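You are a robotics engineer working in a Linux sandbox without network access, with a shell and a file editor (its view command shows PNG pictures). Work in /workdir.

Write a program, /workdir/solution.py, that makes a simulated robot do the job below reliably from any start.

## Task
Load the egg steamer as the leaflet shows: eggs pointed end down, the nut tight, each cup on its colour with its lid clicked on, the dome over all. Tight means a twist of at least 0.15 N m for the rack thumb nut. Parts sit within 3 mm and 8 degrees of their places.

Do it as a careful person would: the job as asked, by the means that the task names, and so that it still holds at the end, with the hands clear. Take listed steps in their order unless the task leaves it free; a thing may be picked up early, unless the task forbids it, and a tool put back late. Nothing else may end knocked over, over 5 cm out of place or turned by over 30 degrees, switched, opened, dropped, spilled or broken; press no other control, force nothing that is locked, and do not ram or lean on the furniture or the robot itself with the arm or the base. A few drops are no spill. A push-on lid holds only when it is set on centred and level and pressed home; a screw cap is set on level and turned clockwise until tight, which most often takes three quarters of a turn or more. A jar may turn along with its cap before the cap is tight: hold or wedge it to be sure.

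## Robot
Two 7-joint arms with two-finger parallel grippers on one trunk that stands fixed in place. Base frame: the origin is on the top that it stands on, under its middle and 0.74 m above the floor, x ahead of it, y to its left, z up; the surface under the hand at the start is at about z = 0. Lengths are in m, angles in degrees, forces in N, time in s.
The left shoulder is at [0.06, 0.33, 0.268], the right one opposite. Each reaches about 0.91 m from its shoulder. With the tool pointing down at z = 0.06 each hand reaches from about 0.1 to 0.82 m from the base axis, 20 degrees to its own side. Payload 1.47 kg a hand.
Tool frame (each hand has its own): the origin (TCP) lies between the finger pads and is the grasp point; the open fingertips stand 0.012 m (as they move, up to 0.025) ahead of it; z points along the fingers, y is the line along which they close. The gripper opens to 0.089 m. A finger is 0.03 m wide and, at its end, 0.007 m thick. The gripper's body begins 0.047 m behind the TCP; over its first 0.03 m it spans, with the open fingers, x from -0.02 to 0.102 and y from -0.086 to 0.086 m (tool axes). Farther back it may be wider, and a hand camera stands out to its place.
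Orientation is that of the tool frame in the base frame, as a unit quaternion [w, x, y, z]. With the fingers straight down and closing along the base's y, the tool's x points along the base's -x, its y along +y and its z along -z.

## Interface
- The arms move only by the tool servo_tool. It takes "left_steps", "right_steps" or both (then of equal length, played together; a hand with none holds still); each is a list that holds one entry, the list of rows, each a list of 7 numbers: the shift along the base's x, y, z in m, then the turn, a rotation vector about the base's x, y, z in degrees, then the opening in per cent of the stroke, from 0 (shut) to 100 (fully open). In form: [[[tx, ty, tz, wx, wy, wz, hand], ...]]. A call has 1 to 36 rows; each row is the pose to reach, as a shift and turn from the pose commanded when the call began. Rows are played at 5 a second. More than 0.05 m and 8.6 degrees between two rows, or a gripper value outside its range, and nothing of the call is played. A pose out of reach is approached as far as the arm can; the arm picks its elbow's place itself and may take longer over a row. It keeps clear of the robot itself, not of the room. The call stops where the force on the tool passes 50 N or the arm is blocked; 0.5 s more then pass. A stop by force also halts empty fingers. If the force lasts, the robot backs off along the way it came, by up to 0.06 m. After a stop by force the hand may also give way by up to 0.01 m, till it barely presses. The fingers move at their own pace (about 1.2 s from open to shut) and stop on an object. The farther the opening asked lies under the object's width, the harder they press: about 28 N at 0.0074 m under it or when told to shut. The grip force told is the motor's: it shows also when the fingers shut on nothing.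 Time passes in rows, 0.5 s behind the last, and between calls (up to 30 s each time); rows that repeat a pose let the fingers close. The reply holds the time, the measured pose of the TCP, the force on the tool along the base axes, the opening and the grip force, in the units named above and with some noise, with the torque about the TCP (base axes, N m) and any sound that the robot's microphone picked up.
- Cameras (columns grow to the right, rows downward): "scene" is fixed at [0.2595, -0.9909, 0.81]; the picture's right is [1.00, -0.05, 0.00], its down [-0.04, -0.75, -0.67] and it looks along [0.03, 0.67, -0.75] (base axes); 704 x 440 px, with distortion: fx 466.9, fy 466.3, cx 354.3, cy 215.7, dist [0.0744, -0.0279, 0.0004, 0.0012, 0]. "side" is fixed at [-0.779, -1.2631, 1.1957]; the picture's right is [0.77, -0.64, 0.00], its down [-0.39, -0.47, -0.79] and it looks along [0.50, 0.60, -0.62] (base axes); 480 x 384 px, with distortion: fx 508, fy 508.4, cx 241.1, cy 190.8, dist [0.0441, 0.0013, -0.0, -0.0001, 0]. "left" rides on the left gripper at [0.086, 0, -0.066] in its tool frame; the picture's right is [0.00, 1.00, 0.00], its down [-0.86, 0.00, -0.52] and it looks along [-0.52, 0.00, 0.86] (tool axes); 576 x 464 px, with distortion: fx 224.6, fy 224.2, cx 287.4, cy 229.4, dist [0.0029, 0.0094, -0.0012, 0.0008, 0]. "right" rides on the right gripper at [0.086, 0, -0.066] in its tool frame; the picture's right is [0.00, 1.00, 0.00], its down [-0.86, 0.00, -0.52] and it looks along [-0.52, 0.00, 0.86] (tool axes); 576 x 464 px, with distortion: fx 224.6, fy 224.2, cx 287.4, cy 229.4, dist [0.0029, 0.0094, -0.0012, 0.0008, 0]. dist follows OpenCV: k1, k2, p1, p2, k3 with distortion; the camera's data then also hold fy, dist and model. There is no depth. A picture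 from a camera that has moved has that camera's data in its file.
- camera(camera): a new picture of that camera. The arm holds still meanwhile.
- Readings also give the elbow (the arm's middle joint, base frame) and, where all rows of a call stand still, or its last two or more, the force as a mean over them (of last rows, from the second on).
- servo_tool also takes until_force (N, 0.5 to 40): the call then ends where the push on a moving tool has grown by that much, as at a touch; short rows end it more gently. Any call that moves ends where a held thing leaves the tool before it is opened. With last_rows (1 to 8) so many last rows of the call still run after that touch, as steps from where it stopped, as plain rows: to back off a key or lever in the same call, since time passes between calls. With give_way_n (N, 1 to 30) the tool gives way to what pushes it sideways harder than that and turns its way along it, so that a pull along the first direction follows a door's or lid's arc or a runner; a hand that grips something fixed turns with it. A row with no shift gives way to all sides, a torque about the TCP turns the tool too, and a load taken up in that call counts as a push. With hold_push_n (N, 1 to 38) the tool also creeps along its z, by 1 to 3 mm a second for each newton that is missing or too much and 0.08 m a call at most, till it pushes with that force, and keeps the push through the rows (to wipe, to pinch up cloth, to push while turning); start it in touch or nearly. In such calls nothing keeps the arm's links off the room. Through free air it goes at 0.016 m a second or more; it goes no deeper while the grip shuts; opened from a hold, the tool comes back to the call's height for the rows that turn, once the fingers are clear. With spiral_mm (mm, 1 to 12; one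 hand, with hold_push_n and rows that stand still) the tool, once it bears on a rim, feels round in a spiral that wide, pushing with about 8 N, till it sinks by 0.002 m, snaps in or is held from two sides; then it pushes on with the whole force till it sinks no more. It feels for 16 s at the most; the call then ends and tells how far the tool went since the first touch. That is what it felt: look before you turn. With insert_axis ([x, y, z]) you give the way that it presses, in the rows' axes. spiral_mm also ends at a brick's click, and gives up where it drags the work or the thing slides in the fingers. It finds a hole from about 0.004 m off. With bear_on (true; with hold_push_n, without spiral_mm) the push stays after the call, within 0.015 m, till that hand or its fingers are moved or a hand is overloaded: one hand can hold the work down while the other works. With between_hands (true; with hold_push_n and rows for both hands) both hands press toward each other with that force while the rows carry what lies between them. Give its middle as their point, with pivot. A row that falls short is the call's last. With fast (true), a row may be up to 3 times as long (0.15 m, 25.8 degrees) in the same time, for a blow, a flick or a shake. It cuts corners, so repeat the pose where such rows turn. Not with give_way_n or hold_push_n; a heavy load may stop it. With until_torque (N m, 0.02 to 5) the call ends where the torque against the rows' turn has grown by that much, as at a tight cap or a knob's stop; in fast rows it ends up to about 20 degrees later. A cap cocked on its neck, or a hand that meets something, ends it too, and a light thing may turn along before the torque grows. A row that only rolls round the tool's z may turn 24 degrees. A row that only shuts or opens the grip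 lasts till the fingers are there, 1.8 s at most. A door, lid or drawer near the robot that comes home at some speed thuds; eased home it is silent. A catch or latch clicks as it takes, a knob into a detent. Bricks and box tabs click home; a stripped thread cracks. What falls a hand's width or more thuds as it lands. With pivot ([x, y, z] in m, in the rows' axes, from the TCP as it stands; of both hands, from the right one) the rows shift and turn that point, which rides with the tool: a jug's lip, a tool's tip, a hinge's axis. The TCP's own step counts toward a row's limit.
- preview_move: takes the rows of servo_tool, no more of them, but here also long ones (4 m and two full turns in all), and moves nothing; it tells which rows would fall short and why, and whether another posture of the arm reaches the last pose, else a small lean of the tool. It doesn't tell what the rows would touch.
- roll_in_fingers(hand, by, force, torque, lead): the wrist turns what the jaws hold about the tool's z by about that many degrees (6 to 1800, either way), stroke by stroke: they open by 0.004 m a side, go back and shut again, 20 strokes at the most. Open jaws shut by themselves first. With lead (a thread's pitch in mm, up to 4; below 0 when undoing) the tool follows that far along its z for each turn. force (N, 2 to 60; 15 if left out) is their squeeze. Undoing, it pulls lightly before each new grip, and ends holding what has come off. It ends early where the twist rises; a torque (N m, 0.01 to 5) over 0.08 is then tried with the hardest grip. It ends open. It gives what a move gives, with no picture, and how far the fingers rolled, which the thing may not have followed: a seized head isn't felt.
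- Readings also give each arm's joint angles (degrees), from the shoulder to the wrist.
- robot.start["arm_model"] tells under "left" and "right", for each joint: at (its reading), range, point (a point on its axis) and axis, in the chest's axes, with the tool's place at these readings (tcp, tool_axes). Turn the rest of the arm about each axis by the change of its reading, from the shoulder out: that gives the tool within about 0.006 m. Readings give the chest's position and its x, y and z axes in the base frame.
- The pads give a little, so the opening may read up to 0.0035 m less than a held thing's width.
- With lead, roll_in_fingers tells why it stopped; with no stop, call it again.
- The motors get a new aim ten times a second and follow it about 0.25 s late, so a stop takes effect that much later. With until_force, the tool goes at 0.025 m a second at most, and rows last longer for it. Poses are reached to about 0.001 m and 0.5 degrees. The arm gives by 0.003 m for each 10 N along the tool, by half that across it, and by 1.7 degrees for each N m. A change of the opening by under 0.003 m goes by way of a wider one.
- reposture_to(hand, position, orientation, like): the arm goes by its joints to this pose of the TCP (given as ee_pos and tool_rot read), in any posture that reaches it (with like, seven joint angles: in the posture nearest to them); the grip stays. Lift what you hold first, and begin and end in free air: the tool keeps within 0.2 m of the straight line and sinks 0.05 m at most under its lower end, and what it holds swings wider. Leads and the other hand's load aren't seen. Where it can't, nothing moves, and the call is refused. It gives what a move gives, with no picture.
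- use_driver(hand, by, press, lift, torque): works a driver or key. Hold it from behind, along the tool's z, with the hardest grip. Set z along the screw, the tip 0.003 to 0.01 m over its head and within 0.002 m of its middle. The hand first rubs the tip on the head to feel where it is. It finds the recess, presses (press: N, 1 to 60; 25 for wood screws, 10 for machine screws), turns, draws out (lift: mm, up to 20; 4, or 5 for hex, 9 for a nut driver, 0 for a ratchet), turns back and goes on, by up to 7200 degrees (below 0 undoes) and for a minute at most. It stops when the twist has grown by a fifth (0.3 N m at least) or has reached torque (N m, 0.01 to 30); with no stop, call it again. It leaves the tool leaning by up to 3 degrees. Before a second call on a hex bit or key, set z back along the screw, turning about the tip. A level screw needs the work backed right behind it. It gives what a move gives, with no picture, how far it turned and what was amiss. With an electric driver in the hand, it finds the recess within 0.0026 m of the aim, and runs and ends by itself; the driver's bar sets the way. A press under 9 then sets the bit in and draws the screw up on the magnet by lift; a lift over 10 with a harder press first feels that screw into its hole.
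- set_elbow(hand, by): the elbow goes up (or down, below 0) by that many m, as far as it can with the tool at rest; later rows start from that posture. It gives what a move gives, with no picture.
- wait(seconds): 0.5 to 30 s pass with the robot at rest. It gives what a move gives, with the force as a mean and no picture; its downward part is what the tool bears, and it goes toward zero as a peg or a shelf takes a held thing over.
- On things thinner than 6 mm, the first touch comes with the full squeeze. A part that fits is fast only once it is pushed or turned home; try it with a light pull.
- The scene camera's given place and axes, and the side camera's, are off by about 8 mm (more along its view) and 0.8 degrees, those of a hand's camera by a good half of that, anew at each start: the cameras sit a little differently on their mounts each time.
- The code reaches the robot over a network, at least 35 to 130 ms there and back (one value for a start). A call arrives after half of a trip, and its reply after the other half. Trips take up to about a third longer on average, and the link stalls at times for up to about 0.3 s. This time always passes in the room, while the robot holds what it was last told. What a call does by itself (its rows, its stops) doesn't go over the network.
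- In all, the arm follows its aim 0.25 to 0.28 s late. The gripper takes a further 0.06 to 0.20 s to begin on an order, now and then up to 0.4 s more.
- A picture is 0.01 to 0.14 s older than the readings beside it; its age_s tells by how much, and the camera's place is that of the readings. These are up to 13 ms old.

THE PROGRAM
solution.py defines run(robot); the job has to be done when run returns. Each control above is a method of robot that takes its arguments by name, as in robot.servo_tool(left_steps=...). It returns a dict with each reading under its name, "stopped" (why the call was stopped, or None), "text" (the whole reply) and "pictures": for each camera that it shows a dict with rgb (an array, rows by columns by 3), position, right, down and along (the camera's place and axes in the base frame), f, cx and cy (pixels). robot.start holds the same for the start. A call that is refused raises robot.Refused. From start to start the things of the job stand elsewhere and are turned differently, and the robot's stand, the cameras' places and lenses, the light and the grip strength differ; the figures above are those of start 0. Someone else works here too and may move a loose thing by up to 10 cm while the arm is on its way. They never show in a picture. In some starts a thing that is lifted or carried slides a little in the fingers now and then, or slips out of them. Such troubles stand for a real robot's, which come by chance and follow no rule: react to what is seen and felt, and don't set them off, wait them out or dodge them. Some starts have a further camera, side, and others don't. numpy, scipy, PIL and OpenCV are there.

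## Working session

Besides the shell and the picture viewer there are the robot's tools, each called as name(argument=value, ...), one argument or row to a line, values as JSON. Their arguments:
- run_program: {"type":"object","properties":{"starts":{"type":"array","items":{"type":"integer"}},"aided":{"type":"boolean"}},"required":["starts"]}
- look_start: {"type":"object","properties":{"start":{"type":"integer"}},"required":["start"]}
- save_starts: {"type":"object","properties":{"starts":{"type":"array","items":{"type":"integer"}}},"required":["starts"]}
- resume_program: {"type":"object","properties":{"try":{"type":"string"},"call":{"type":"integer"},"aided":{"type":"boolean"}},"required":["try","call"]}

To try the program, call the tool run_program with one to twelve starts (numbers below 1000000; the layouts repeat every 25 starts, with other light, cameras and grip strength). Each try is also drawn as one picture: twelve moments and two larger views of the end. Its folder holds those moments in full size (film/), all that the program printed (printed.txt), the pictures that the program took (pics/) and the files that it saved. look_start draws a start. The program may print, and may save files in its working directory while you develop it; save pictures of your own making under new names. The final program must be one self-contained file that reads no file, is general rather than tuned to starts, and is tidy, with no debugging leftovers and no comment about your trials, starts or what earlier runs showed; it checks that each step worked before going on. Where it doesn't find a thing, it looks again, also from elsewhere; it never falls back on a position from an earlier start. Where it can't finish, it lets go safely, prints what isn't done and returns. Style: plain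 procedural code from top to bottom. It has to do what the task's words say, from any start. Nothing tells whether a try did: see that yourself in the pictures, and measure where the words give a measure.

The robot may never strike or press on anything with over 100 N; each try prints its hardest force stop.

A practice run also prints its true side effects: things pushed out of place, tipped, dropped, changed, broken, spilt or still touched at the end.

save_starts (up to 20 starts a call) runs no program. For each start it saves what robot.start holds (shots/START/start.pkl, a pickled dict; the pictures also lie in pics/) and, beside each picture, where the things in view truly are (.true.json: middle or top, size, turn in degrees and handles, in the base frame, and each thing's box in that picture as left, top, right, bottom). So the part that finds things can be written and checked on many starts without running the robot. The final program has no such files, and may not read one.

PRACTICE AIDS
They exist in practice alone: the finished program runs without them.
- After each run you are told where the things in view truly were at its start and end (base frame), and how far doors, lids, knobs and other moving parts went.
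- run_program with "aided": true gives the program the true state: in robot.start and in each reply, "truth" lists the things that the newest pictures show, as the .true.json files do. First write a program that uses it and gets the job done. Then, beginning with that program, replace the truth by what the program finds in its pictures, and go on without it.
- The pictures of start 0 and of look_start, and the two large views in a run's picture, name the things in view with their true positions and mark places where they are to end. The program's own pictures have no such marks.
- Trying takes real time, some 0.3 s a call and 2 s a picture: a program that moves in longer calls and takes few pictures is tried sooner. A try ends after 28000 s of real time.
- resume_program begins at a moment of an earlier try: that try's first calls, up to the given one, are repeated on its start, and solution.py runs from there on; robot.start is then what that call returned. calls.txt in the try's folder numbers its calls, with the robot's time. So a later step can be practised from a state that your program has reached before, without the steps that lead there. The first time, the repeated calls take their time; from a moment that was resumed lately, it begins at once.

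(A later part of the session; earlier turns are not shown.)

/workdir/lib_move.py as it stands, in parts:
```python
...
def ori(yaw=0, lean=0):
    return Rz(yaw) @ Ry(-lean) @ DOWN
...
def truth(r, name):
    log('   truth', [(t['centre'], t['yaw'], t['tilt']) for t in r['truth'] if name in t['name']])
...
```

View /workdir/tmp/m0.png

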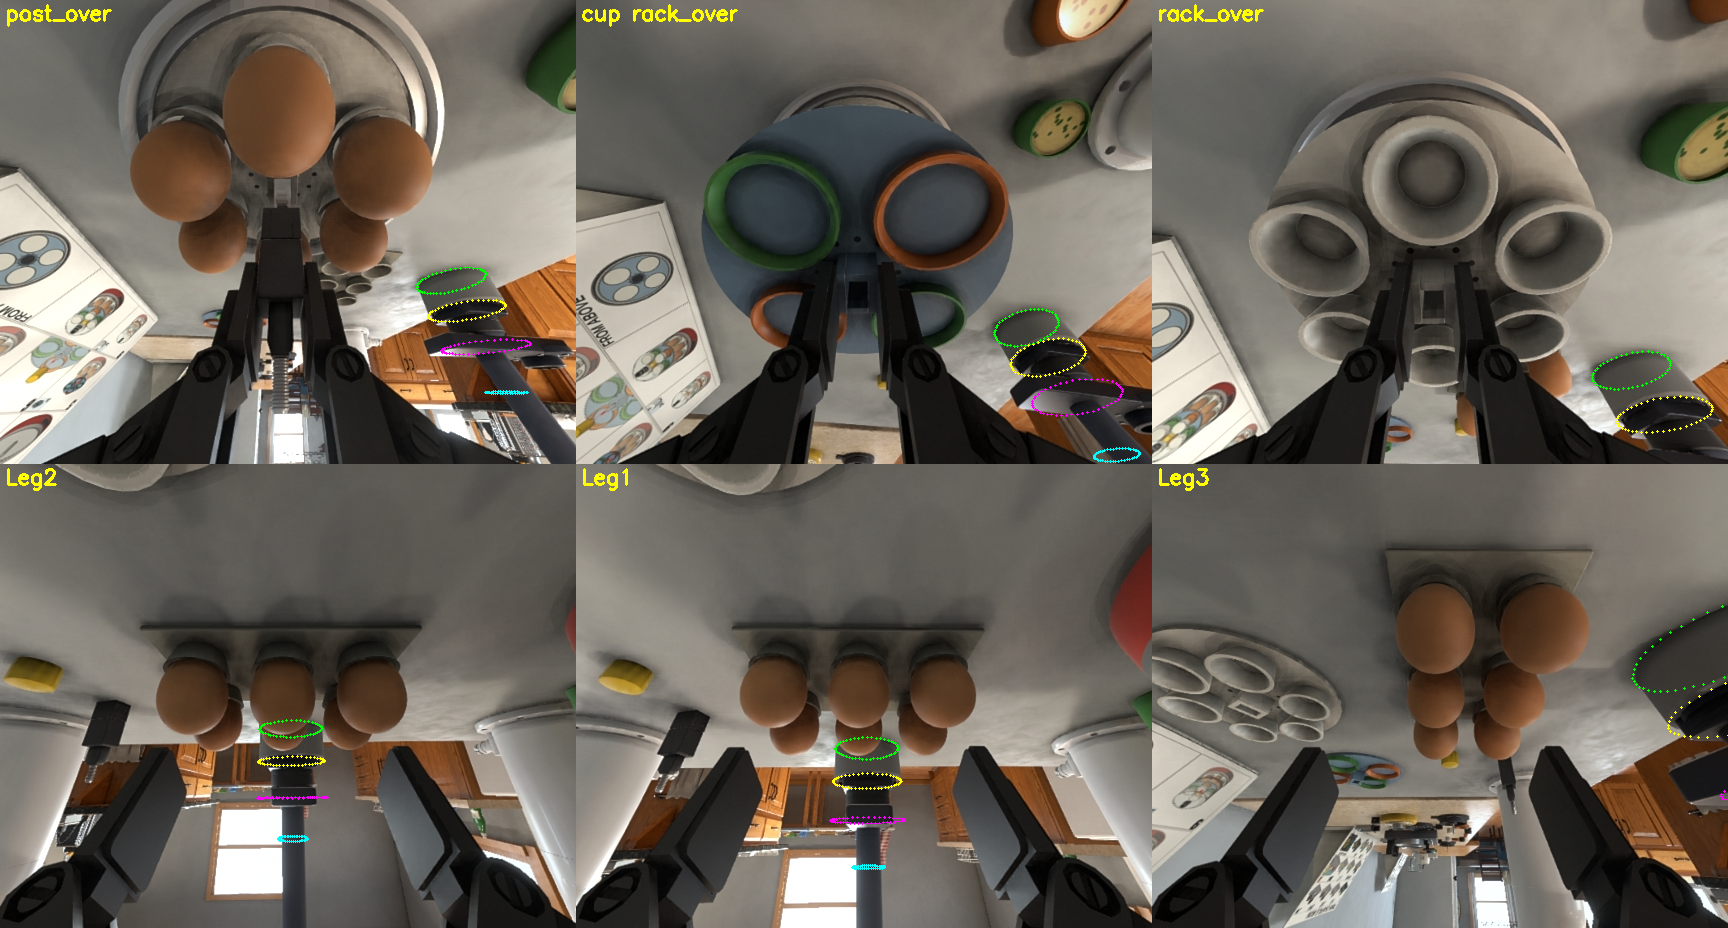

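View /workdir/tmp/m1.png

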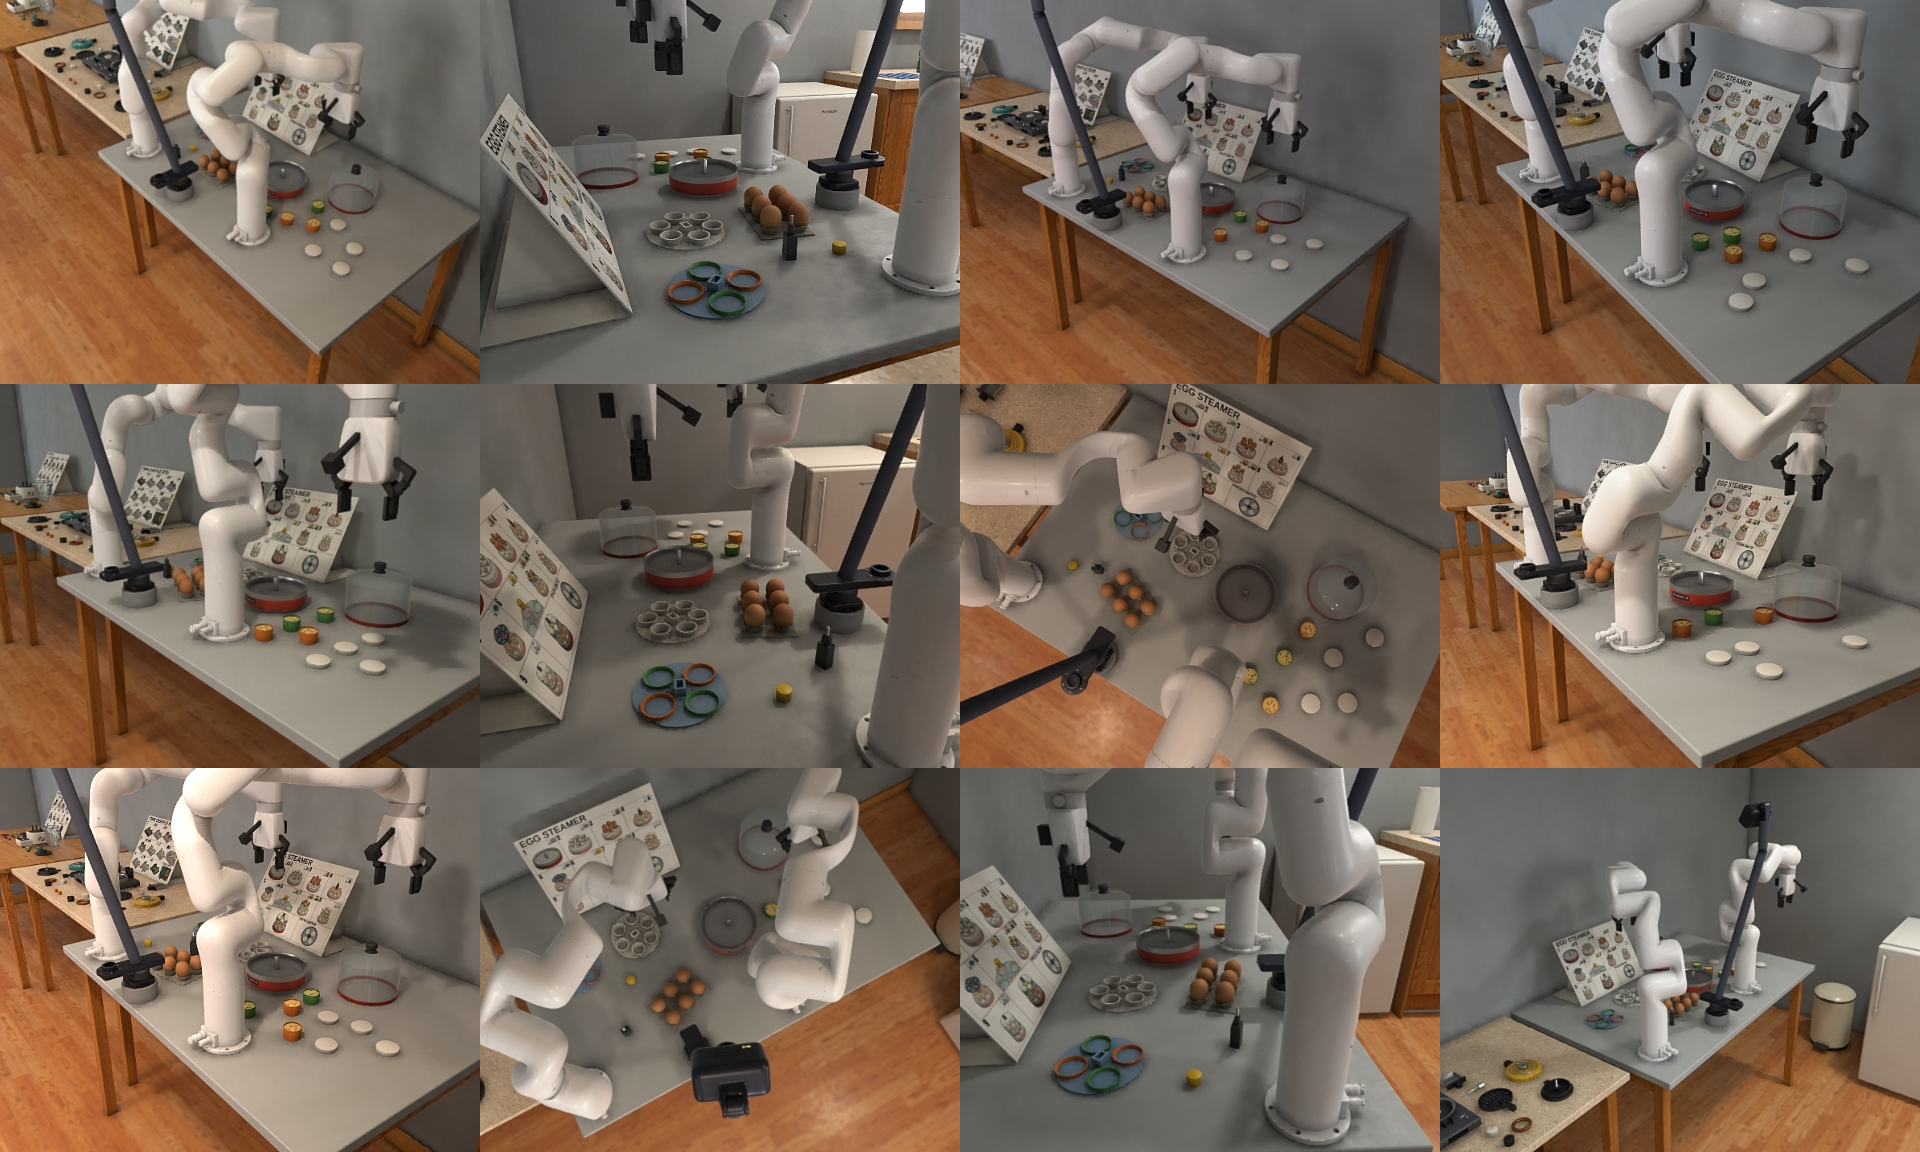

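```bash
cd /workdir; mkdir -p src; cat > src/a_head.py <<'E'
"""Load the egg steamer as its leaflet shows.

Order of work: egg rack, six eggs, tier post, cup rack, thumb nut, four cups,
four lids, dome. Parts are found by fitting their outlines to the pictures of
the hand cameras. Every part is looked at again before it is gripped, while it
is held and after it is set down.

Lengths are in m and angles in degrees. A hand pose is [x, y, z, yaw, lean]:
yaw is the direction in which the hand's camera stands out, and lean tips the
hand about the line along which its fingers close, camera downward.
"""
import re
from types import SimpleNamespace

import cv2
import numpy as np
from scipy.optimize import least_squares
from scipy.spatial.transform import Rotation

HANDS = ("left", "right")
OTHER = {"left": "right", "right": "left"}
SHOULDER = {"left": np.array([0.06, 0.33, 0.268]), "right": np.array([0.06, -0.33, 0.268])}
STROKE = 0.089
CAMERA_AT = np.array([0.0864, 0.0, -0.0661])
CAMERA_AXES = np.array([[0.0, -0.8559, -0.5171], [1.0, 0.0, 0.0], [0.0, -0.5171, 0.8559]])
UP = np.array([0.0, 0.0, 1.0, 0.0, 0.0])

job = SimpleNamespace()


class Trouble(Exception):
    """A step did not go as it should."""


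# ---------------------------------------------------------------- geometry

def wrap(angle, period=360):
    return (angle + period / 2) % period - period / 2


def toward(angle):
    a = np.radians(angle)
    return np.stack([np.cos(a), np.sin(a), np.zeros_like(a)], -1)


def bearing(vector):
    return np.degrees(np.arctan2(vector[..., 1], vector[..., 0]))


def flat_length(vector):
    return np.hypot(vector[..., 0], vector[..., 1])


def unit(vector):
    return vector / (np.linalg.norm(vector, axis=-1, keepdims=True) + 1e-12)


def turned(points, angle):
    c, s = np.cos(np.radians(angle)), np.sin(np.radians(angle))
    x, y = c * points[..., 0] - s * points[..., 1], s * points[..., 0] + c * points[..., 1]
    return np.stack([x, y, points[..., 2] + 0 * x], -1)


def tool_axes(poses):
    """Matrices whose columns are the tool's x, y and z."""
    lean = np.radians(poses[..., 4])
    c, s, zero = np.cos(lean), np.sin(lean), 0 * lean
    columns = [c, zero, -s], [zero, zero - 1, zero], [-s, zero, -c]
    return np.stack([turned(np.stack(column, -1), poses[..., 3]) for column in columns], -1)


def to_polar(hand, poses):
    """Poses as radius, heading, height, wrist twist and lean about the hand's shoulder."""
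    out = poses[..., :3] - SHOULDER[hand]
    heading = bearing(out)
    twist = wrap(poses[..., 3] - heading)
    return np.stack([flat_length(out), heading, poses[..., 2], twist, poses[..., 4]], -1)


def from_polar(hand, polar):
    radius, heading, z, twist, lean = np.moveaxis(np.asarray(polar, float), -1, 0)
    x, y, _ = np.moveaxis(SHOULDER[hand] + np.asarray(radius)[..., None] * toward(heading), -1, 0)
    return np.stack([x, y, z, heading + twist, lean], -1)


def grid(*axes):
    return np.stack(np.meshgrid(*axes, indexing="ij"), -1).reshape(-1, len(axes)).astype(float)

E
cat > src/collect1.py <<'E'
import pickle
def log(*a):
    with open('log.txt', 'a') as f: print(*a, file=f)
def measured(hand):
    w, x, y, z = job.reading[hand + "_tool_rot"]
    return np.array(job.reading[hand + "_ee_pos"]), Rotation.from_quat([x, y, z, w]).as_matrix()
def pose_of(hand):
    p, R = measured(hand)
    return np.array([*p, np.degrees(np.arctan2(R[0,1], -R[1,1])), np.degrees(np.arctan2(-R[2,0], -R[2,2]))])
def rows_to(hand, poses, g):
    p, R = measured(hand)
    turns = Rotation.from_matrix(tool_axes(poses) @ R.T).as_rotvec(degrees=True)
    return np.column_stack([poses[:, :3] - p, turns, np.full(len(poses), g)])
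def go(hand, goal, g=100):
    a = to_polar(hand, pose_of(hand)); b = to_polar(hand, goal)
    j7 = job.reading[hand + "_joint angles"][6] * (1 if hand == "left" else -1)
    a[3] = j7 + wrap(a[3] - j7)
    d = b - a
    n = int(np.ceil(max(1e-3, np.linalg.norm([d[0], d[2], np.radians(d[1]) * max(a[0], b[0])]) / 0.04, np.hypot(d[1] + d[3], 1.4 * d[4]) / 7)))
    P = from_polar(hand, a + d * np.r_[np.arange(1, n + 1) / n, 1][:, None])
    for k in range(0, len(P), 22):
        job.reading = job.robot.servo_tool(**{hand + '_steps': [rows_to(hand, P[k:k+22], g).tolist()]})
        if job.reading['stopped']: log('STOP', job.reading['stopped'])
    e = pose_of(hand) - goal; e[3] = wrap(e[3])
    log('go', hand, b.round(3), 'err', (e * [1e3, 1e3, 1e3, 1, 1]).round(1), job.reading[hand + '_joint angles'])
def snap(h, name):
    r = job.robot.camera(camera=h); r['reading'] = {k: v for k, v in job.reading.items() if k not in ('truth', 'pictures')}
    pickle.dump(r, open(name + '.pkl', 'wb'))
    for t in r['truth']: job.truth[t['name']] = np.array(t['centre'])
def aim(h, target, dist, twist, lean, name):
    pose = np.array([*target, bearing(target - SHOULDER[h]) + twist, lean]); R = tool_axes(pose)
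    pose[:3] -= R @ (CAMERA_AXES[:, 2] * dist + CAMERA_AT)
    go(h, pose); snap(h, name)
def run(robot):
    job.robot = robot; job.reading = robot.start; job.truth = {}
    for h in HANDS: log(h, robot.start[h + '_ee_pos'], robot.start[h + '_joint angles'])
    for h, hs in (('right', [-10]), ('left', [10]), ('right', [25, -45, -80]), ('left', [-25, -60])):
        for a in hs:
            go(h, from_polar(h, [0.33, a, 0.3, 0, -10]))
            if abs(job.reading[h + '_joint angles'][2]) > 30:
                job.reading = robot.set_elbow(hand=h, by=0.3); log('elbow', job.reading[h + '_joint angles'], job.reading['stopped'])
            snap(h, f'{h[0]}s{a}')
    go('left', from_polar('left', [0.45, -75, 0.3, 0, 0])); snap('left', 'ls-75')
    T = job.truth
    for k, (tw, le, d) in enumerate([(130, 0, .2), (45, -25, .22), (-45, 0, .2), (-130, 10, .2)]):
        aim('left', T['egg rack'], d, tw, le, f'lc{k}')
    go('left', from_polar('left', [0.45, -70, 0.25, -90, 0]))
    aim('left', T['egg steamer base'], 0.26, -100, 10, 'lb0')
    aim('left', T['egg steamer base'], 0.22, 0, 0, 'lb1')
    aim('left', T['cup rack'], 0.25, 0, 0, 'lcr')
    aim('left', T['tier post'], 0.2, 0, 15, 'lpo')
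    aim('left', T['rack thumb nut'], 0.2, 0, 15, 'lnu')
    go('left', from_polar('left', [0.4, 10, 0.3, 0, 0]))
    go('right', from_polar('right', [0.35, 20, 0.28, 0, 0]))
    for k, (tw, le, d) in enumerate([(-130, 0, .2), (-45, -25, .22), (45, 0, .2), (130, 10, .2)]):
        aim('right', T['egg rack'], d, tw, le, f'rc{k}')
    go('right', from_polar('right', [0.35, 20, 0.28, 0, 0]))
    aim('right', T['steamer dome'] + [0, 0, .07], 0.17, 0, 0, 'rdo')
    go('right', from_polar('right', [0.3, -40, 0.25, 0, 0]))
    go('right', from_polar('right', [0.25, -50, 0.13, 0, 10])); snap('right', 'rli')
    go('right', from_polar('right', [0.35, -30, 0.25, 0, 0]))
    rng = np.random.default_rng(); out = []
    for k in range(60):
        far = k % 4 == 0
        r = rng.uniform(.55, .8) if far else rng.uniform(.08, .3)
        tw = rng.uniform(-165, 165) if far or k % 4 == 1 else rng.uniform(-80, 80)
        le = rng.choice([-30, -20, -10, 0, 10, 20]) if far else rng.choice([0, 10, 20, 30, 40]); z = rng.uniform(.03, .16)
        P = from_polar('right', [[.35, -30, .25, tw, 0], [.35, -30, .25, tw, le], [r, -30, .22, tw, le], [r, -30, z, tw, le]])
        a = robot.preview_move(right_steps=[rows_to('right', P, 50).tolist()])
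        out.append((r, z, tw, le, a['text']))
    pickle.dump(out, open('prev.pkl', 'wb'))
E
cat src/a_head.py src/collect1.py > solution.py; python3 -c "
import solution as s, numpy as np
from lib_move import ori
p=np.array([0,0,0,30,20.]); print(np.abs(s.tool_axes(p)-ori(210,20)).max()); print(s.to_polar('left',s.from_polar('left',[.3,10,.2,40,5])))
R=s.tool_axes(p); print(np.degrees(np.arctan2(R[0,1], -R[1,1])), np.degrees(np.arctan2(-R[2,0], -R[2,2])))
"
```

```text
2.220446049250313e-16
[ 0.3 10.   0.2 40.   5. ]
29.999999999999996 20.0
```

run_program(
  starts=[1,2,3,4,5,6,7,8,9,10,11,15],
  aided=true,
)

```text
start 1: the program crashed; ended at 48 s after 34 calls; force stops 0; side effects: none; picture: runs/013_start1/film.png
truly, at the start (base frame, m): egg steamer base middle [0.266, -0.212, 0.039], turned -65.0 degrees; egg rack middle [0.387, 0.045, 0.01], turned -79.0 degrees; brown egg middle [0.169, 0.109, 0.032], turned -97.0 degrees; brown egg middle [0.162, 0.051, 0.032], turned -97.0 degrees; brown egg middle [0.155, -0.006, 0.032], turned -97.0 degrees; brown egg middle [0.226, 0.102, 0.032], turned -97.0 degrees; brown egg middle [0.219, 0.044, 0.032], turned -97.0 degrees; brown egg middle [0.212, -0.013, 0.032], turned -97.0 degrees; tier post middle [0.238, 0.202, 0.041], turned -100.0 degrees; cup rack middle [0.399, 0.259, 0.01], turned -134.0 degrees; green egg bite cup middle [0.209, -0.377, 0.015], turned -101.0 degrees; orange egg bite cup middle [0.192, -0.468, 0.015], turned -70.0 degrees; green egg bite cup middle [0.339, -0.38, 0.015], turned -93.0 degrees; orange egg bite cup middle [0.318, -0.462, 0.015], turned -81.0 degrees; steamer dome middle [0.494, -0.361, 0.075], turned -97.0 degrees; rack thumb nut middle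 [0.14, 0.214, 0.009], turned -121.0 degrees
truly, at the end (base frame, m): egg steamer base middle [0.266, -0.212, 0.039], turned -65.0 degrees; egg rack middle [0.387, 0.045, 0.01], turned -79.0 degrees; brown egg middle [0.169, 0.109, 0.032], turned -97.0 degrees; brown egg middle [0.162, 0.051, 0.032], turned -97.0 degrees; brown egg middle [0.155, -0.006, 0.032], turned -97.0 degrees; brown egg middle [0.226, 0.102, 0.032], turned -97.0 degrees; brown egg middle [0.219, 0.044, 0.032], turned -97.0 degrees; brown egg middle [0.212, -0.013, 0.032], turned -97.0 degrees; tier post middle [0.238, 0.202, 0.041], turned -100.0 degrees; cup rack middle [0.399, 0.259, 0.01], turned -134.0 degrees; green egg bite cup middle [0.209, -0.377, 0.015], turned -101.0 degrees; orange egg bite cup middle [0.192, -0.468, 0.015], turned -70.0 degrees; green egg bite cup middle [0.339, -0.38, 0.015], turned -93.0 degrees; orange egg bite cup middle [0.318, -0.462, 0.015], turned -81.0 degrees; steamer dome middle [0.494, -0.361, 0.075], turned -97.0 degrees; rack thumb nut middle [0.14, 0.214, 0.009], turned -121.0 degrees
Traceback (most recent call last):
  File "solution.py", line 138, in run
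    aim('left', T['cup rack'], 0.25, 0, 0, 'lcr')
    ~~~^^^^^^^^^^^^^^^^^^^^^^^^^^^^^^^^^^^^^^^^^^
  File "solution.py", line 121, in aim
    go(h, pose); snap(h, name)
    ~~^^^^^^^^^
  File "solution.py", line 110, in go
    job.reading = job.robot.servo_tool(**{hand + '_steps': [rows_to(hand, P[k:k+22], g).tolist()]})
                  ~~~~~~~~~~~~~~~~~~~~^^^^^^^^^^^^^^^^^^^^^^^^^^^^^^^^^^^^^^^^^^^^^^^^^^^^^^^^^^^^^
Refused: row 1 steps farther than a row can; nothing moved

start 2: the program ran to its end; ended at 105 s after 116 calls; force stops 0; side effects: none; picture: runs/013_start2/film.png
truly, at the start (base frame, m): egg steamer base middle [0.251, -0.248, 0.039], turned -68.0 degrees; egg rack middle [0.333, -0.002, 0.01], turned -79.0 degrees; brown egg middle [0.111, 0.06, 0.032], turned -88.0 degrees; brown egg middle [0.112, 0.002, 0.032], turned -88.0 degrees; brown egg middle [0.114, -0.056, 0.032], turned -88.0 degrees; brown egg middle [0.169, 0.062, 0.032], turned -88.0 degrees; brown egg middle [0.17, 0.004, 0.032], turned -88.0 degrees; brown egg middle [0.172, -0.054, 0.032], turned -88.0 degrees; tier post middle [0.152, 0.138, 0.041], turned -68.0 degrees; cup rack middle [0.343, 0.2, 0.01], turned -91.0 degrees; green egg bite cup middle [0.072, -0.421, 0.015], turned -109.0 degrees; orange egg bite cup middle [0.151, -0.518, 0.015], turned -116.0 degrees; green egg bite cup middle [0.206, -0.433, 0.015], turned -103.0 degrees; orange egg bite cup middle [0.238, -0.515, 0.015], turned -89.0 degrees; steamer dome middle [0.395, -0.513, 0.075], turned -109.0 degrees; rack thumb nut middle [0.043, 0.124, 0.009], turned -110.0 degrees
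truly, at the end (base frame, m): egg steamer base middle [0.251, -0.248, 0.039], turned -68.0 degrees; egg rack middle [0.333, -0.002, 0.01], turned -79.0 degrees; brown egg middle [0.111, 0.06, 0.032], turned -88.0 degrees; brown egg middle [0.112, 0.002, 0.032], turned -88.0 degrees; brown egg middle [0.114, -0.056, 0.032], turned -88.0 degrees; brown egg middle [0.169, 0.062, 0.032], turned -88.0 degrees; brown egg middle [0.17, 0.004, 0.032], turned -88.0 degrees; brown egg middle [0.172, -0.054, 0.032], turned -88.0 degrees; tier post middle [0.152, 0.138, 0.041], turned -68.0 degrees; cup rack middle [0.343, 0.2, 0.01], turned -91.0 degrees; green egg bite cup middle [0.072, -0.421, 0.015], turned -109.0 degrees; orange egg bite cup middle [0.151, -0.518, 0.015], turned -116.0 degrees; green egg bite cup middle [0.206, -0.433, 0.015], turned -103.0 degrees; orange egg bite cup middle [0.238, -0.515, 0.015], turned -89.0 degrees; steamer dome middle [0.395, -0.513, 0.075], turned -109.0 degrees; rack thumb nut middle [0.043, 0.124, 0.009], turned -110.0 degrees

start 3: the program ran to its end; ended at 99 s after 116 calls; force stops 0; side effects: none; picture: runs/013_start3/film.png
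truly, at the start (base frame, m): egg steamer base middle [0.228, -0.247, 0.039], turned -90.0 degrees; egg rack middle [0.345, -0.026, 0.01], turned -84.0 degrees; brown egg middle [0.133, 0.063, 0.032], turned -94.0 degrees; brown egg middle [0.129, 0.005, 0.032], turned -94.0 degrees; brown egg middle [0.125, -0.052, 0.032], turned -94.0 degrees; brown egg middle [0.191, 0.059, 0.032], turned -94.0 degrees; brown egg middle [0.187, 0.001, 0.032], turned -94.0 degrees; brown egg middle [0.183, -0.057, 0.032], turned -94.0 degrees; tier post middle [0.066, 0.096, 0.041], turned -76.0 degrees; cup rack middle [0.342, 0.214, 0.01], turned -81.0 degrees; green egg bite cup middle [0.17, -0.424, 0.015], turned -102.0 degrees; orange egg bite cup middle [0.063, -0.427, 0.015], turned -120.0 degrees; green egg bite cup middle [0.25, -0.405, 0.015], turned -100.0 degrees; orange egg bite cup middle [0.162, -0.517, 0.015], turned -113.0 degrees; steamer dome middle [0.391, -0.478, 0.075], turned -79.0 degrees; rack thumb nut middle [0.044, 0.207, 0.009], turned -90.0 degrees
truly, at the end (base frame, m): egg steamer base middle [0.228, -0.247, 0.039], turned -90.0 degrees; egg rack middle [0.345, -0.026, 0.01], turned -84.0 degrees; brown egg middle [0.133, 0.063, 0.032], turned -94.0 degrees; brown egg middle [0.129, 0.005, 0.032], turned -94.0 degrees; brown egg middle [0.125, -0.052, 0.032], turned -94.0 degrees; brown egg middle [0.191, 0.059, 0.032], turned -94.0 degrees; brown egg middle [0.187, 0.001, 0.032], turned -94.0 degrees; brown egg middle [0.183, -0.057, 0.032], turned -94.0 degrees; tier post middle [0.066, 0.096, 0.041], turned -76.0 degrees; cup rack middle [0.342, 0.214, 0.01], turned -81.0 degrees; green egg bite cup middle [0.17, -0.424, 0.015], turned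 -102.0 degrees; orange egg bite cup middle [0.063, -0.427, 0.015], turned -120.0 degrees; green egg bite cup middle [0.25, -0.405, 0.015], turned -100.0 degrees; orange egg bite cup middle [0.162, -0.517, 0.015], turned -113.0 degrees; steamer dome middle [0.391, -0.478, 0.075], turned -79.0 degrees; rack thumb nut middle [0.044, 0.207, 0.009], turned -90.0 degrees

start 4: the program ran to its end; ended at 104 s after 116 calls; force stops 0; side effects: none; picture: runs/013_start4/film.png
truly, at the start (base frame, m): egg steamer base middle [0.284, -0.257, 0.039], turned -95.0 degrees; egg rack middle [0.378, -0.041, 0.01], turned -84.0 degrees; brown egg middle [0.128, 0.012, 0.032], turned -69.0 degrees; brown egg middle [0.149, -0.042, 0.032], turned -69.0 degrees; brown egg middle [0.17, -0.097, 0.032], turned -69.0 degrees; brown egg middle [0.183, 0.033, 0.032], turned -69.0 degrees; brown egg middle [0.203, -0.022, 0.032], turned -69.0 degrees; brown egg middle [0.224, -0.076, 0.032], turned -69.0 degrees; tier post middle [0.214, 0.114, 0.041], turned -50.0 degrees; cup rack middle [0.403, 0.164, 0.01], turned -96.0 degrees; green egg bite cup middle [0.22, -0.409, 0.015], turned -102.0 degrees; orange egg bite cup middle [0.183, -0.511, 0.015], turned -107.0 degrees; green egg bite cup middle [0.312, -0.405, 0.015], turned -75.0 degrees; orange egg bite cup middle [0.311, -0.486, 0.015], turned -121.0 degrees; steamer dome middle [0.512, -0.387, 0.075], turned -72.0 degrees; rack thumb nut middle [0.165, 0.169, 0.009], turned -78.0 degrees
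truly, at the end (base frame, m): egg steamer base middle [0.284, -0.257, 0.039], turned -95.0 degrees; egg rack middle [0.378, -0.041, 0.01], turned -84.0 degrees; brown egg middle [0.128, 0.012, 0.032], turned -69.0 degrees; brown egg middle [0.149, -0.042, 0.032], turned -69.0 degrees; brown egg middle [0.17, -0.097, 0.032], turned -69.0 degrees; brown egg middle [0.183, 0.033, 0.032], turned -69.0 degrees; brown egg middle [0.203, -0.022, 0.032], turned -69.0 degrees; brown egg middle [0.224, -0.076, 0.032], turned -69.0 degrees; tier post middle [0.214, 0.114, 0.041], turned -50.0 degrees; cup rack middle [0.403, 0.164, 0.01], turned -96.0 degrees; green egg bite cup middle [0.22, -0.409, 0.015], turned -102.0 degrees; orange egg bite cup middle [0.183, -0.511, 0.015], turned -107.0 degrees; green egg bite cup middle [0.312, -0.405, 0.015], turned -75.0 degrees; orange egg bite cup middle [0.311, -0.486, 0.015], turned -121.0 degrees; steamer dome middle [0.512, -0.387, 0.075], turned -72.0 degrees; rack thumb nut middle [0.165, 0.169, 0.009], turned -78.0 degrees

start 5: the program ran to its end; ended at 97 s after 116 calls; force stops 0; side effects: none; picture: runs/013_start5/film.png
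truly, at the start (base frame, m): egg steamer base middle [0.264, -0.26, 0.039], turned -67.0 degrees; egg rack middle [0.392, -0.031, 0.01], turned -79.0 degrees; brown egg middle [0.106, 0.03, 0.032], turned -72.0 degrees; brown egg middle [0.124, -0.025, 0.032], turned -72.0 degrees; brown egg middle [0.141, -0.08, 0.032], turned -72.0 degrees; brown egg middle [0.161, 0.048, 0.032], turned -72.0 degrees; brown egg middle [0.179, -0.007, 0.032], turned -72.0 degrees; brown egg middle [0.197, -0.063, 0.032], turned -72.0 degrees; tier post middle [0.224, 0.115, 0.041], turned -51.0 degrees; cup rack middle [0.385, 0.226, 0.01], turned -95.0 degrees; green egg bite cup middle [0.18, -0.426, 0.015], turned -81.0 degrees; orange egg bite cup middle [0.226, -0.514, 0.015], turned -83.0 degrees; green egg bite cup middle [0.325, -0.436, 0.015], turned -72.0 degrees; orange egg bite cup middle [0.257, -0.421, 0.015], turned -86.0 degrees; steamer dome middle [0.549, -0.394, 0.075], turned -113.0 degrees; rack thumb nut middle [0.142, 0.219, 0.009], turned -59.0 degrees
truly, at the end (base frame, m): egg steamer base middle [0.264, -0.26, 0.039], turned -67.0 degrees; egg rack middle [0.392, -0.031, 0.01], turned -79.0 degrees; brown egg middle [0.106, 0.03, 0.032], turned -72.0 degrees; brown egg middle [0.124, -0.025, 0.032], turned -72.0 degrees; brown egg middle [0.141, -0.08, 0.032], turned -72.0 degrees; brown egg middle [0.161, 0.048, 0.032], turned -72.0 degrees; brown egg middle [0.179, -0.007, 0.032], turned -72.0 degrees; brown egg middle [0.197, -0.063, 0.032], turned -72.0 degrees; tier post middle [0.224, 0.115, 0.041], turned -51.0 degrees; cup rack middle [0.385, 0.226, 0.01], turned -95.0 degrees; green egg bite cup middle [0.18, -0.426, 0.015], turned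 -81.0 degrees; orange egg bite cup middle [0.226, -0.514, 0.015], turned -83.0 degrees; green egg bite cup middle [0.325, -0.436, 0.015], turned -72.0 degrees; orange egg bite cup middle [0.257, -0.421, 0.015], turned -86.0 degrees; steamer dome middle [0.549, -0.394, 0.075], turned -113.0 degrees; rack thumb nut middle [0.142, 0.219, 0.009], turned -59.0 degrees

start 6: the program ran to its end; ended at 98 s after 116 calls; force stops 0; side effects: none; picture: runs/013_start6/film.png
truly, at the start (base frame, m): egg steamer base middle [0.323, -0.268, 0.039], turned -91.0 degrees; egg rack middle [0.402, -0.056, 0.01], turned -72.0 degrees; brown egg middle [0.1, -0.023, 0.032], turned -92.0 degrees; brown egg middle [0.098, -0.081, 0.032], turned -92.0 degrees; brown egg middle [0.096, -0.139, 0.032], turned -92.0 degrees; brown egg middle [0.158, -0.026, 0.032], turned -92.0 degrees; brown egg middle [0.156, -0.084, 0.032], turned -92.0 degrees; brown egg middle [0.154, -0.141, 0.032], turned -92.0 degrees; tier post middle [0.127, 0.082, 0.041], turned -53.0 degrees; cup rack middle [0.357, 0.171, 0.01], turned -142.0 degrees; green egg bite cup middle [0.164, -0.341, 0.015], turned -83.0 degrees; orange egg bite cup middle [0.198, -0.437, 0.015], turned -81.0 degrees; green egg bite cup middle [0.314, -0.411, 0.015], turned -87.0 degrees; orange egg bite cup middle [0.246, -0.516, 0.015], turned -69.0 degrees; steamer dome middle [0.449, -0.475, 0.075], turned -87.0 degrees; rack thumb nut middle [0.161, 0.201, 0.009], turned -104.0 degrees
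truly, at the end (base frame, m): egg steamer base middle [0.323, -0.268, 0.039], turned -91.0 degrees; egg rack middle [0.402, -0.056, 0.01], turned -72.0 degrees; brown egg middle [0.1, -0.023, 0.032], turned -92.0 degrees; brown egg middle [0.098, -0.081, 0.032], turned -92.0 degrees; brown egg middle [0.096, -0.139, 0.032], turned -92.0 degrees; brown egg middle [0.158, -0.026, 0.032], turned -92.0 degrees; brown egg middle [0.156, -0.084, 0.032], turned -92.0 degrees; brown egg middle [0.154, -0.141, 0.032], turned -92.0 degrees; tier post middle [0.127, 0.082, 0.041], turned -53.0 degrees; cup rack middle [0.357, 0.171, 0.01], turned -142.0 degrees; green egg bite cup middle [0.164, -0.341, 0.015], turned -83.0 degrees; orange egg bite cup middle [0.198, -0.437, 0.015], turned -81.0 degrees; green egg bite cup middle [0.314, -0.411, 0.015], turned -87.0 degrees; orange egg bite cup middle [0.246, -0.516, 0.015], turned -69.0 degrees; steamer dome middle [0.449, -0.475, 0.075], turned -87.0 degrees; rack thumb nut middle [0.161, 0.201, 0.009], turned -104.0 degrees

start 7: the program ran to its end; ended at 105 s after 116 calls; force stops 0; side effects: none; picture: runs/013_start7/film.png
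truly, at the start (base frame, m): egg steamer base middle [0.257, -0.263, 0.039], turned -104.0 degrees; egg rack middle [0.365, 0.01, 0.01], turned -70.0 degrees; brown egg middle [0.155, 0.056, 0.032], turned -93.0 degrees; brown egg middle [0.151, -0.002, 0.032], turned -93.0 degrees; brown egg middle [0.148, -0.06, 0.032], turned -93.0 degrees; brown egg middle [0.212, 0.053, 0.032], turned -93.0 degrees; brown egg middle [0.209, -0.005, 0.032], turned -93.0 degrees; brown egg middle [0.206, -0.063, 0.032], turned -93.0 degrees; tier post middle [0.161, 0.161, 0.041], turned -43.0 degrees; cup rack middle [0.304, 0.213, 0.01], turned -132.0 degrees; green egg bite cup middle [0.108, -0.429, 0.015], turned -104.0 degrees; orange egg bite cup middle [0.139, -0.51, 0.015], turned -87.0 degrees; green egg bite cup middle [0.243, -0.422, 0.015], turned -79.0 degrees; orange egg bite cup middle [0.205, -0.518, 0.015], turned -81.0 degrees; steamer dome middle [0.385, -0.492, 0.075], turned -96.0 degrees; rack thumb nut middle [0.055, 0.094, 0.009], turned -56.0 degrees
truly, at the end (base frame, m): egg steamer base middle [0.257, -0.263, 0.039], turned -104.0 degrees; egg rack middle [0.365, 0.01, 0.01], turned -70.0 degrees; brown egg middle [0.155, 0.056, 0.032], turned -93.0 degrees; brown egg middle [0.151, -0.002, 0.032], turned -93.0 degrees; brown egg middle [0.148, -0.06, 0.032], turned -93.0 degrees; brown egg middle [0.212, 0.053, 0.032], turned -93.0 degrees; brown egg middle [0.209, -0.005, 0.032], turned -93.0 degrees; brown egg middle [0.206, -0.063, 0.032], turned -93.0 degrees; tier post middle [0.161, 0.161, 0.041], turned -43.0 degrees; cup rack middle [0.304, 0.213, 0.01], turned -132.0 degrees; green egg bite cup middle [0.108, -0.429, 0.015], turned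 -104.0 degrees; orange egg bite cup middle [0.139, -0.51, 0.015], turned -87.0 degrees; green egg bite cup middle [0.243, -0.422, 0.015], turned -79.0 degrees; orange egg bite cup middle [0.205, -0.518, 0.015], turned -81.0 degrees; steamer dome middle [0.342, -0.537, 0.075], turned -96.0 degrees; rack thumb nut middle [0.055, 0.094, 0.009], turned -56.0 degrees

start 8: the program ran to its end; ended at 102 s after 116 calls; force stops 0; side effects: none; picture: runs/013_start8/film.png
truly, at the start (base frame, m): egg steamer base middle [0.236, -0.256, 0.039], turned -104.0 degrees; egg rack middle [0.288, -0.023, 0.01], turned -79.0 degrees; brown egg middle [0.095, 0.076, 0.032], turned -92.0 degrees; brown egg middle [0.093, 0.018, 0.032], turned -92.0 degrees; brown egg middle [0.091, -0.04, 0.032], turned -92.0 degrees; brown egg middle [0.153, 0.074, 0.032], turned -92.0 degrees; brown egg middle [0.151, 0.016, 0.032], turned -92.0 degrees; brown egg middle [0.149, -0.042, 0.032], turned -92.0 degrees; tier post middle [0.115, 0.159, 0.041], turned -53.0 degrees; cup rack middle [0.354, 0.224, 0.01], turned -125.0 degrees; green egg bite cup middle [0.083, -0.421, 0.015], turned -63.0 degrees; orange egg bite cup middle [0.121, -0.498, 0.015], turned -114.0 degrees; green egg bite cup middle [0.196, -0.416, 0.015], turned -79.0 degrees; orange egg bite cup middle [0.23, -0.483, 0.015], turned -88.0 degrees; steamer dome middle [0.373, -0.526, 0.075], turned -88.0 degrees; rack thumb nut middle [0.093, 0.206, 0.009], turned -105.0 degrees
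truly, at the end (base frame, m): egg steamer base middle [0.236, -0.256, 0.039], turned -104.0 degrees; egg rack middle [0.288, -0.023, 0.01], turned -79.0 degrees; brown egg middle [0.095, 0.076, 0.032], turned -92.0 degrees; brown egg middle [0.093, 0.018, 0.032], turned -92.0 degrees; brown egg middle [0.091, -0.04, 0.032], turned -92.0 degrees; brown egg middle [0.153, 0.074, 0.032], turned -92.0 degrees; brown egg middle [0.151, 0.016, 0.032], turned -92.0 degrees; brown egg middle [0.149, -0.042, 0.032], turned -92.0 degrees; tier post middle [0.115, 0.159, 0.041], turned -53.0 degrees; cup rack middle [0.354, 0.224, 0.01], turned -125.0 degrees; green egg bite cup middle [0.083, -0.421, 0.015], turned -63.0 degrees; orange egg bite cup middle [0.121, -0.498, 0.015], turned -114.0 degrees; green egg bite cup middle [0.196, -0.416, 0.015], turned -79.0 degrees; orange egg bite cup middle [0.23, -0.483, 0.015], turned -88.0 degrees; steamer dome middle [0.373, -0.526, 0.075], turned -88.0 degrees; rack thumb nut middle [0.093, 0.206, 0.009], turned -105.0 degrees

start 9: the program ran to its end; ended at 97 s after 116 calls; force stops 0; side effects: none; picture: runs/013_start9/film.png
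truly, at the start (base frame, m): egg steamer base middle [0.236, -0.263, 0.039], turned -108.0 degrees; egg rack middle [0.365, 0.01, 0.01], turned -70.0 degrees; brown egg middle [0.122, 0.033, 0.032], turned -70.0 degrees; brown egg middle [0.141, -0.022, 0.032], turned -70.0 degrees; brown egg middle [0.161, -0.076, 0.032], turned -70.0 degrees; brown egg middle [0.176, 0.053, 0.032], turned -70.0 degrees; brown egg middle [0.196, -0.002, 0.032], turned -70.0 degrees; brown egg middle [0.215, -0.057, 0.032], turned -70.0 degrees; tier post middle [0.04, 0.119, 0.041], turned -88.0 degrees; cup rack middle [0.306, 0.188, 0.01], turned -94.0 degrees; green egg bite cup middle [0.121, -0.429, 0.015], turned -70.0 degrees; orange egg bite cup middle [0.046, -0.487, 0.015], turned -111.0 degrees; green egg bite cup middle [0.198, -0.441, 0.015], turned -63.0 degrees; orange egg bite cup middle [0.233, -0.512, 0.015], turned -91.0 degrees; steamer dome middle [0.376, -0.54, 0.075], turned -83.0 degrees; rack thumb nut middle [0.16, 0.215, 0.009], turned -84.0 degrees
truly, at the end (base frame, m): egg steamer base middle [0.236, -0.263, 0.039], turned -108.0 degrees; egg rack middle [0.365, 0.01, 0.01], turned -70.0 degrees; brown egg middle [0.122, 0.033, 0.032], turned -70.0 degrees; brown egg middle [0.141, -0.022, 0.032], turned -70.0 degrees; brown egg middle [0.161, -0.076, 0.032], turned -70.0 degrees; brown egg middle [0.176, 0.053, 0.032], turned -70.0 degrees; brown egg middle [0.196, -0.002, 0.032], turned -70.0 degrees; brown egg middle [0.215, -0.057, 0.032], turned -70.0 degrees; tier post middle [0.04, 0.119, 0.041], turned -88.0 degrees; cup rack middle [0.306, 0.188, 0.01], turned -94.0 degrees; green egg bite cup middle [0.121, -0.429, 0.015], turned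 -70.0 degrees; orange egg bite cup middle [0.046, -0.487, 0.015], turned -111.0 degrees; green egg bite cup middle [0.198, -0.441, 0.015], turned -63.0 degrees; orange egg bite cup middle [0.233, -0.512, 0.015], turned -91.0 degrees; steamer dome middle [0.376, -0.54, 0.075], turned -83.0 degrees; rack thumb nut middle [0.16, 0.215, 0.009], turned -84.0 degrees

start 10: the program ran to its end; ended at 99 s after 116 calls; force stops 0; side effects: none; picture: runs/013_start10/film.png
truly, at the start (base frame, m): egg steamer base middle [0.361, -0.162, 0.039], turned -81.0 degrees; egg rack middle [0.384, 0.084, 0.01], turned -76.0 degrees; brown egg middle [0.137, 0.054, 0.032], turned -89.0 degrees; brown egg middle [0.137, -0.004, 0.032], turned -89.0 degrees; brown egg middle [0.138, -0.062, 0.032], turned -89.0 degrees; brown egg middle [0.195, 0.055, 0.032], turned -89.0 degrees; brown egg middle [0.195, -0.003, 0.032], turned -89.0 degrees; brown egg middle [0.196, -0.061, 0.032], turned -89.0 degrees; tier post middle [0.271, 0.26, 0.041], turned -107.0 degrees; cup rack middle [0.406, 0.325, 0.01], turned -103.0 degrees; green egg bite cup middle [0.17, -0.24, 0.015], turned -75.0 degrees; orange egg bite cup middle [0.197, -0.352, 0.015], turned -125.0 degrees; green egg bite cup middle [0.344, -0.318, 0.015], turned -54.0 degrees; orange egg bite cup middle [0.34, -0.416, 0.015], turned -88.0 degrees; steamer dome middle [0.488, -0.386, 0.075], turned -96.0 degrees; rack thumb nut middle [0.22, 0.275, 0.009], turned -101.0 degrees
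truly, at the end (base frame, m): egg steamer base middle [0.361, -0.162, 0.039], turned -81.0 degrees; egg rack middle [0.384, 0.084, 0.01], turned -76.0 degrees; brown egg middle [0.137, 0.054, 0.032], turned -89.0 degrees; brown egg middle [0.137, -0.004, 0.032], turned -89.0 degrees; brown egg middle [0.138, -0.062, 0.032], turned -89.0 degrees; brown egg middle [0.195, 0.055, 0.032], turned -89.0 degrees; brown egg middle [0.195, -0.003, 0.032], turned -89.0 degrees; brown egg middle [0.196, -0.061, 0.032], turned -89.0 degrees; tier post middle [0.271, 0.26, 0.041], turned -107.0 degrees; cup rack middle [0.406, 0.325, 0.01], turned -103.0 degrees; green egg bite cup middle [0.17, -0.24, 0.015], turned -75.0 degrees; orange egg bite cup middle [0.197, -0.352, 0.015], turned -125.0 degrees; green egg bite cup middle [0.344, -0.318, 0.015], turned -54.0 degrees; orange egg bite cup middle [0.34, -0.416, 0.015], turned -88.0 degrees; steamer dome middle [0.488, -0.386, 0.075], turned -96.0 degrees; rack thumb nut middle [0.22, 0.275, 0.009], turned -101.0 degrees

start 11: the program ran to its end; ended at 98 s after 116 calls; force stops 0; side effects: none; picture: runs/013_start11/film.png
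truly, at the start (base frame, m): egg steamer base middle [0.361, -0.17, 0.039], turned -71.0 degrees; egg rack middle [0.432, 0.083, 0.01], turned -91.0 degrees; brown egg middle [0.116, 0.119, 0.032], turned -78.0 degrees; brown egg middle [0.128, 0.063, 0.032], turned -78.0 degrees; brown egg middle [0.14, 0.006, 0.032], turned -78.0 degrees; brown egg middle [0.173, 0.131, 0.032], turned -78.0 degrees; brown egg middle [0.185, 0.075, 0.032], turned -78.0 degrees; brown egg middle [0.197, 0.018, 0.032], turned -78.0 degrees; tier post middle [0.141, 0.216, 0.041], turned -45.0 degrees; cup rack middle [0.44, 0.318, 0.01], turned -90.0 degrees; green egg bite cup middle [0.199, -0.304, 0.015], turned -95.0 degrees; orange egg bite cup middle [0.231, -0.396, 0.015], turned -102.0 degrees; green egg bite cup middle [0.284, -0.33, 0.015], turned -90.0 degrees; orange egg bite cup middle [0.338, -0.408, 0.015], turned -113.0 degrees; steamer dome middle [0.521, -0.394, 0.075], turned -75.0 degrees; rack thumb nut middle [0.174, 0.281, 0.009], turned -128.0 degrees
truly, at the end (base frame, m): egg steamer base middle [0.361, -0.17, 0.039], turned -71.0 degrees; egg rack middle [0.432, 0.083, 0.01], turned -91.0 degrees; brown egg middle [0.116, 0.119, 0.032], turned -78.0 degrees; brown egg middle [0.128, 0.063, 0.032], turned -78.0 degrees; brown egg middle [0.14, 0.006, 0.032], turned -78.0 degrees; brown egg middle [0.173, 0.131, 0.032], turned -78.0 degrees; brown egg middle [0.185, 0.075, 0.032], turned -78.0 degrees; brown egg middle [0.197, 0.018, 0.032], turned -78.0 degrees; tier post middle [0.141, 0.216, 0.041], turned -45.0 degrees; cup rack middle [0.44, 0.318, 0.01], turned -90.0 degrees; green egg bite cup middle [0.199, -0.304, 0.015], turned -95.0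 degrees; orange egg bite cup middle [0.231, -0.396, 0.015], turned -102.0 degrees; green egg bite cup middle [0.284, -0.33, 0.015], turned -90.0 degrees; orange egg bite cup middle [0.338, -0.408, 0.015], turned -113.0 degrees; steamer dome middle [0.521, -0.394, 0.075], turned -75.0 degrees; rack thumb nut middle [0.174, 0.281, 0.009], turned -128.0 degrees

start 15: the program ran to its end; ended at 108 s after 117 calls; force stops 0; side effects: none; picture: runs/013_start15/film.png
truly, at the start (base frame, m): egg steamer base middle [0.349, -0.169, 0.039], turned -75.0 degrees; egg rack middle [0.386, 0.127, 0.01], turned -86.0 degrees; brown egg middle [0.134, 0.175, 0.032], turned -81.0 degrees; brown egg middle [0.143, 0.117, 0.032], turned -81.0 degrees; brown egg middle [0.152, 0.06, 0.032], turned -81.0 degrees; brown egg middle [0.191, 0.184, 0.032], turned -81.0 degrees; brown egg middle [0.2, 0.127, 0.032], turned -81.0 degrees; brown egg middle [0.209, 0.069, 0.032], turned -81.0 degrees; tier post middle [0.171, 0.261, 0.041], turned -52.0 degrees; cup rack middle [0.413, 0.277, 0.01], turned -90.0 degrees; green egg bite cup middle [0.138, -0.235, 0.015], turned -56.0 degrees; orange egg bite cup middle [0.166, -0.351, 0.015], turned -99.0 degrees; green egg bite cup middle [0.271, -0.333, 0.015], turned -96.0 degrees; orange egg bite cup middle [0.384, -0.391, 0.015], turned -79.0 degrees; steamer dome middle [0.527, -0.39, 0.075], turned -102.0 degrees; rack thumb nut middle [0.265, 0.331, 0.009], turned -55.0 degrees
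truly, at the end (base frame, m): egg steamer base middle [0.349, -0.169, 0.039], turned -75.0 degrees; egg rack middle [0.386, 0.127, 0.01], turned -86.0 degrees; brown egg middle [0.134, 0.175, 0.032], turned -81.0 degrees; brown egg middle [0.143, 0.117, 0.032], turned -81.0 degrees; brown egg middle [0.152, 0.06, 0.032], turned -81.0 degrees; brown egg middle [0.191, 0.184, 0.032], turned -81.0 degrees; brown egg middle [0.2, 0.127, 0.032], turned -81.0 degrees; brown egg middle [0.209, 0.069, 0.032], turned -81.0 degrees; tier post middle [0.171, 0.261, 0.041], turned -52.0 degrees; cup rack middle [0.413, 0.277, 0.01], turned -90.0 degrees; green egg bite cup middle [0.138, -0.235, 0.015], turned -56.0 degrees; orange egg bite cup middle [0.166, -0.351, 0.015], turned -99.0 degrees; green egg bite cup middle [0.271, -0.333, 0.015], turned -96.0 degrees; orange egg bite cup middle [0.384, -0.391, 0.015], turned -79.0 degrees; steamer dome middle [0.527, -0.39, 0.075], turned -102.0 degrees; rack thumb nut middle [0.265, 0.331, 0.009], turned -55.0 degrees
```

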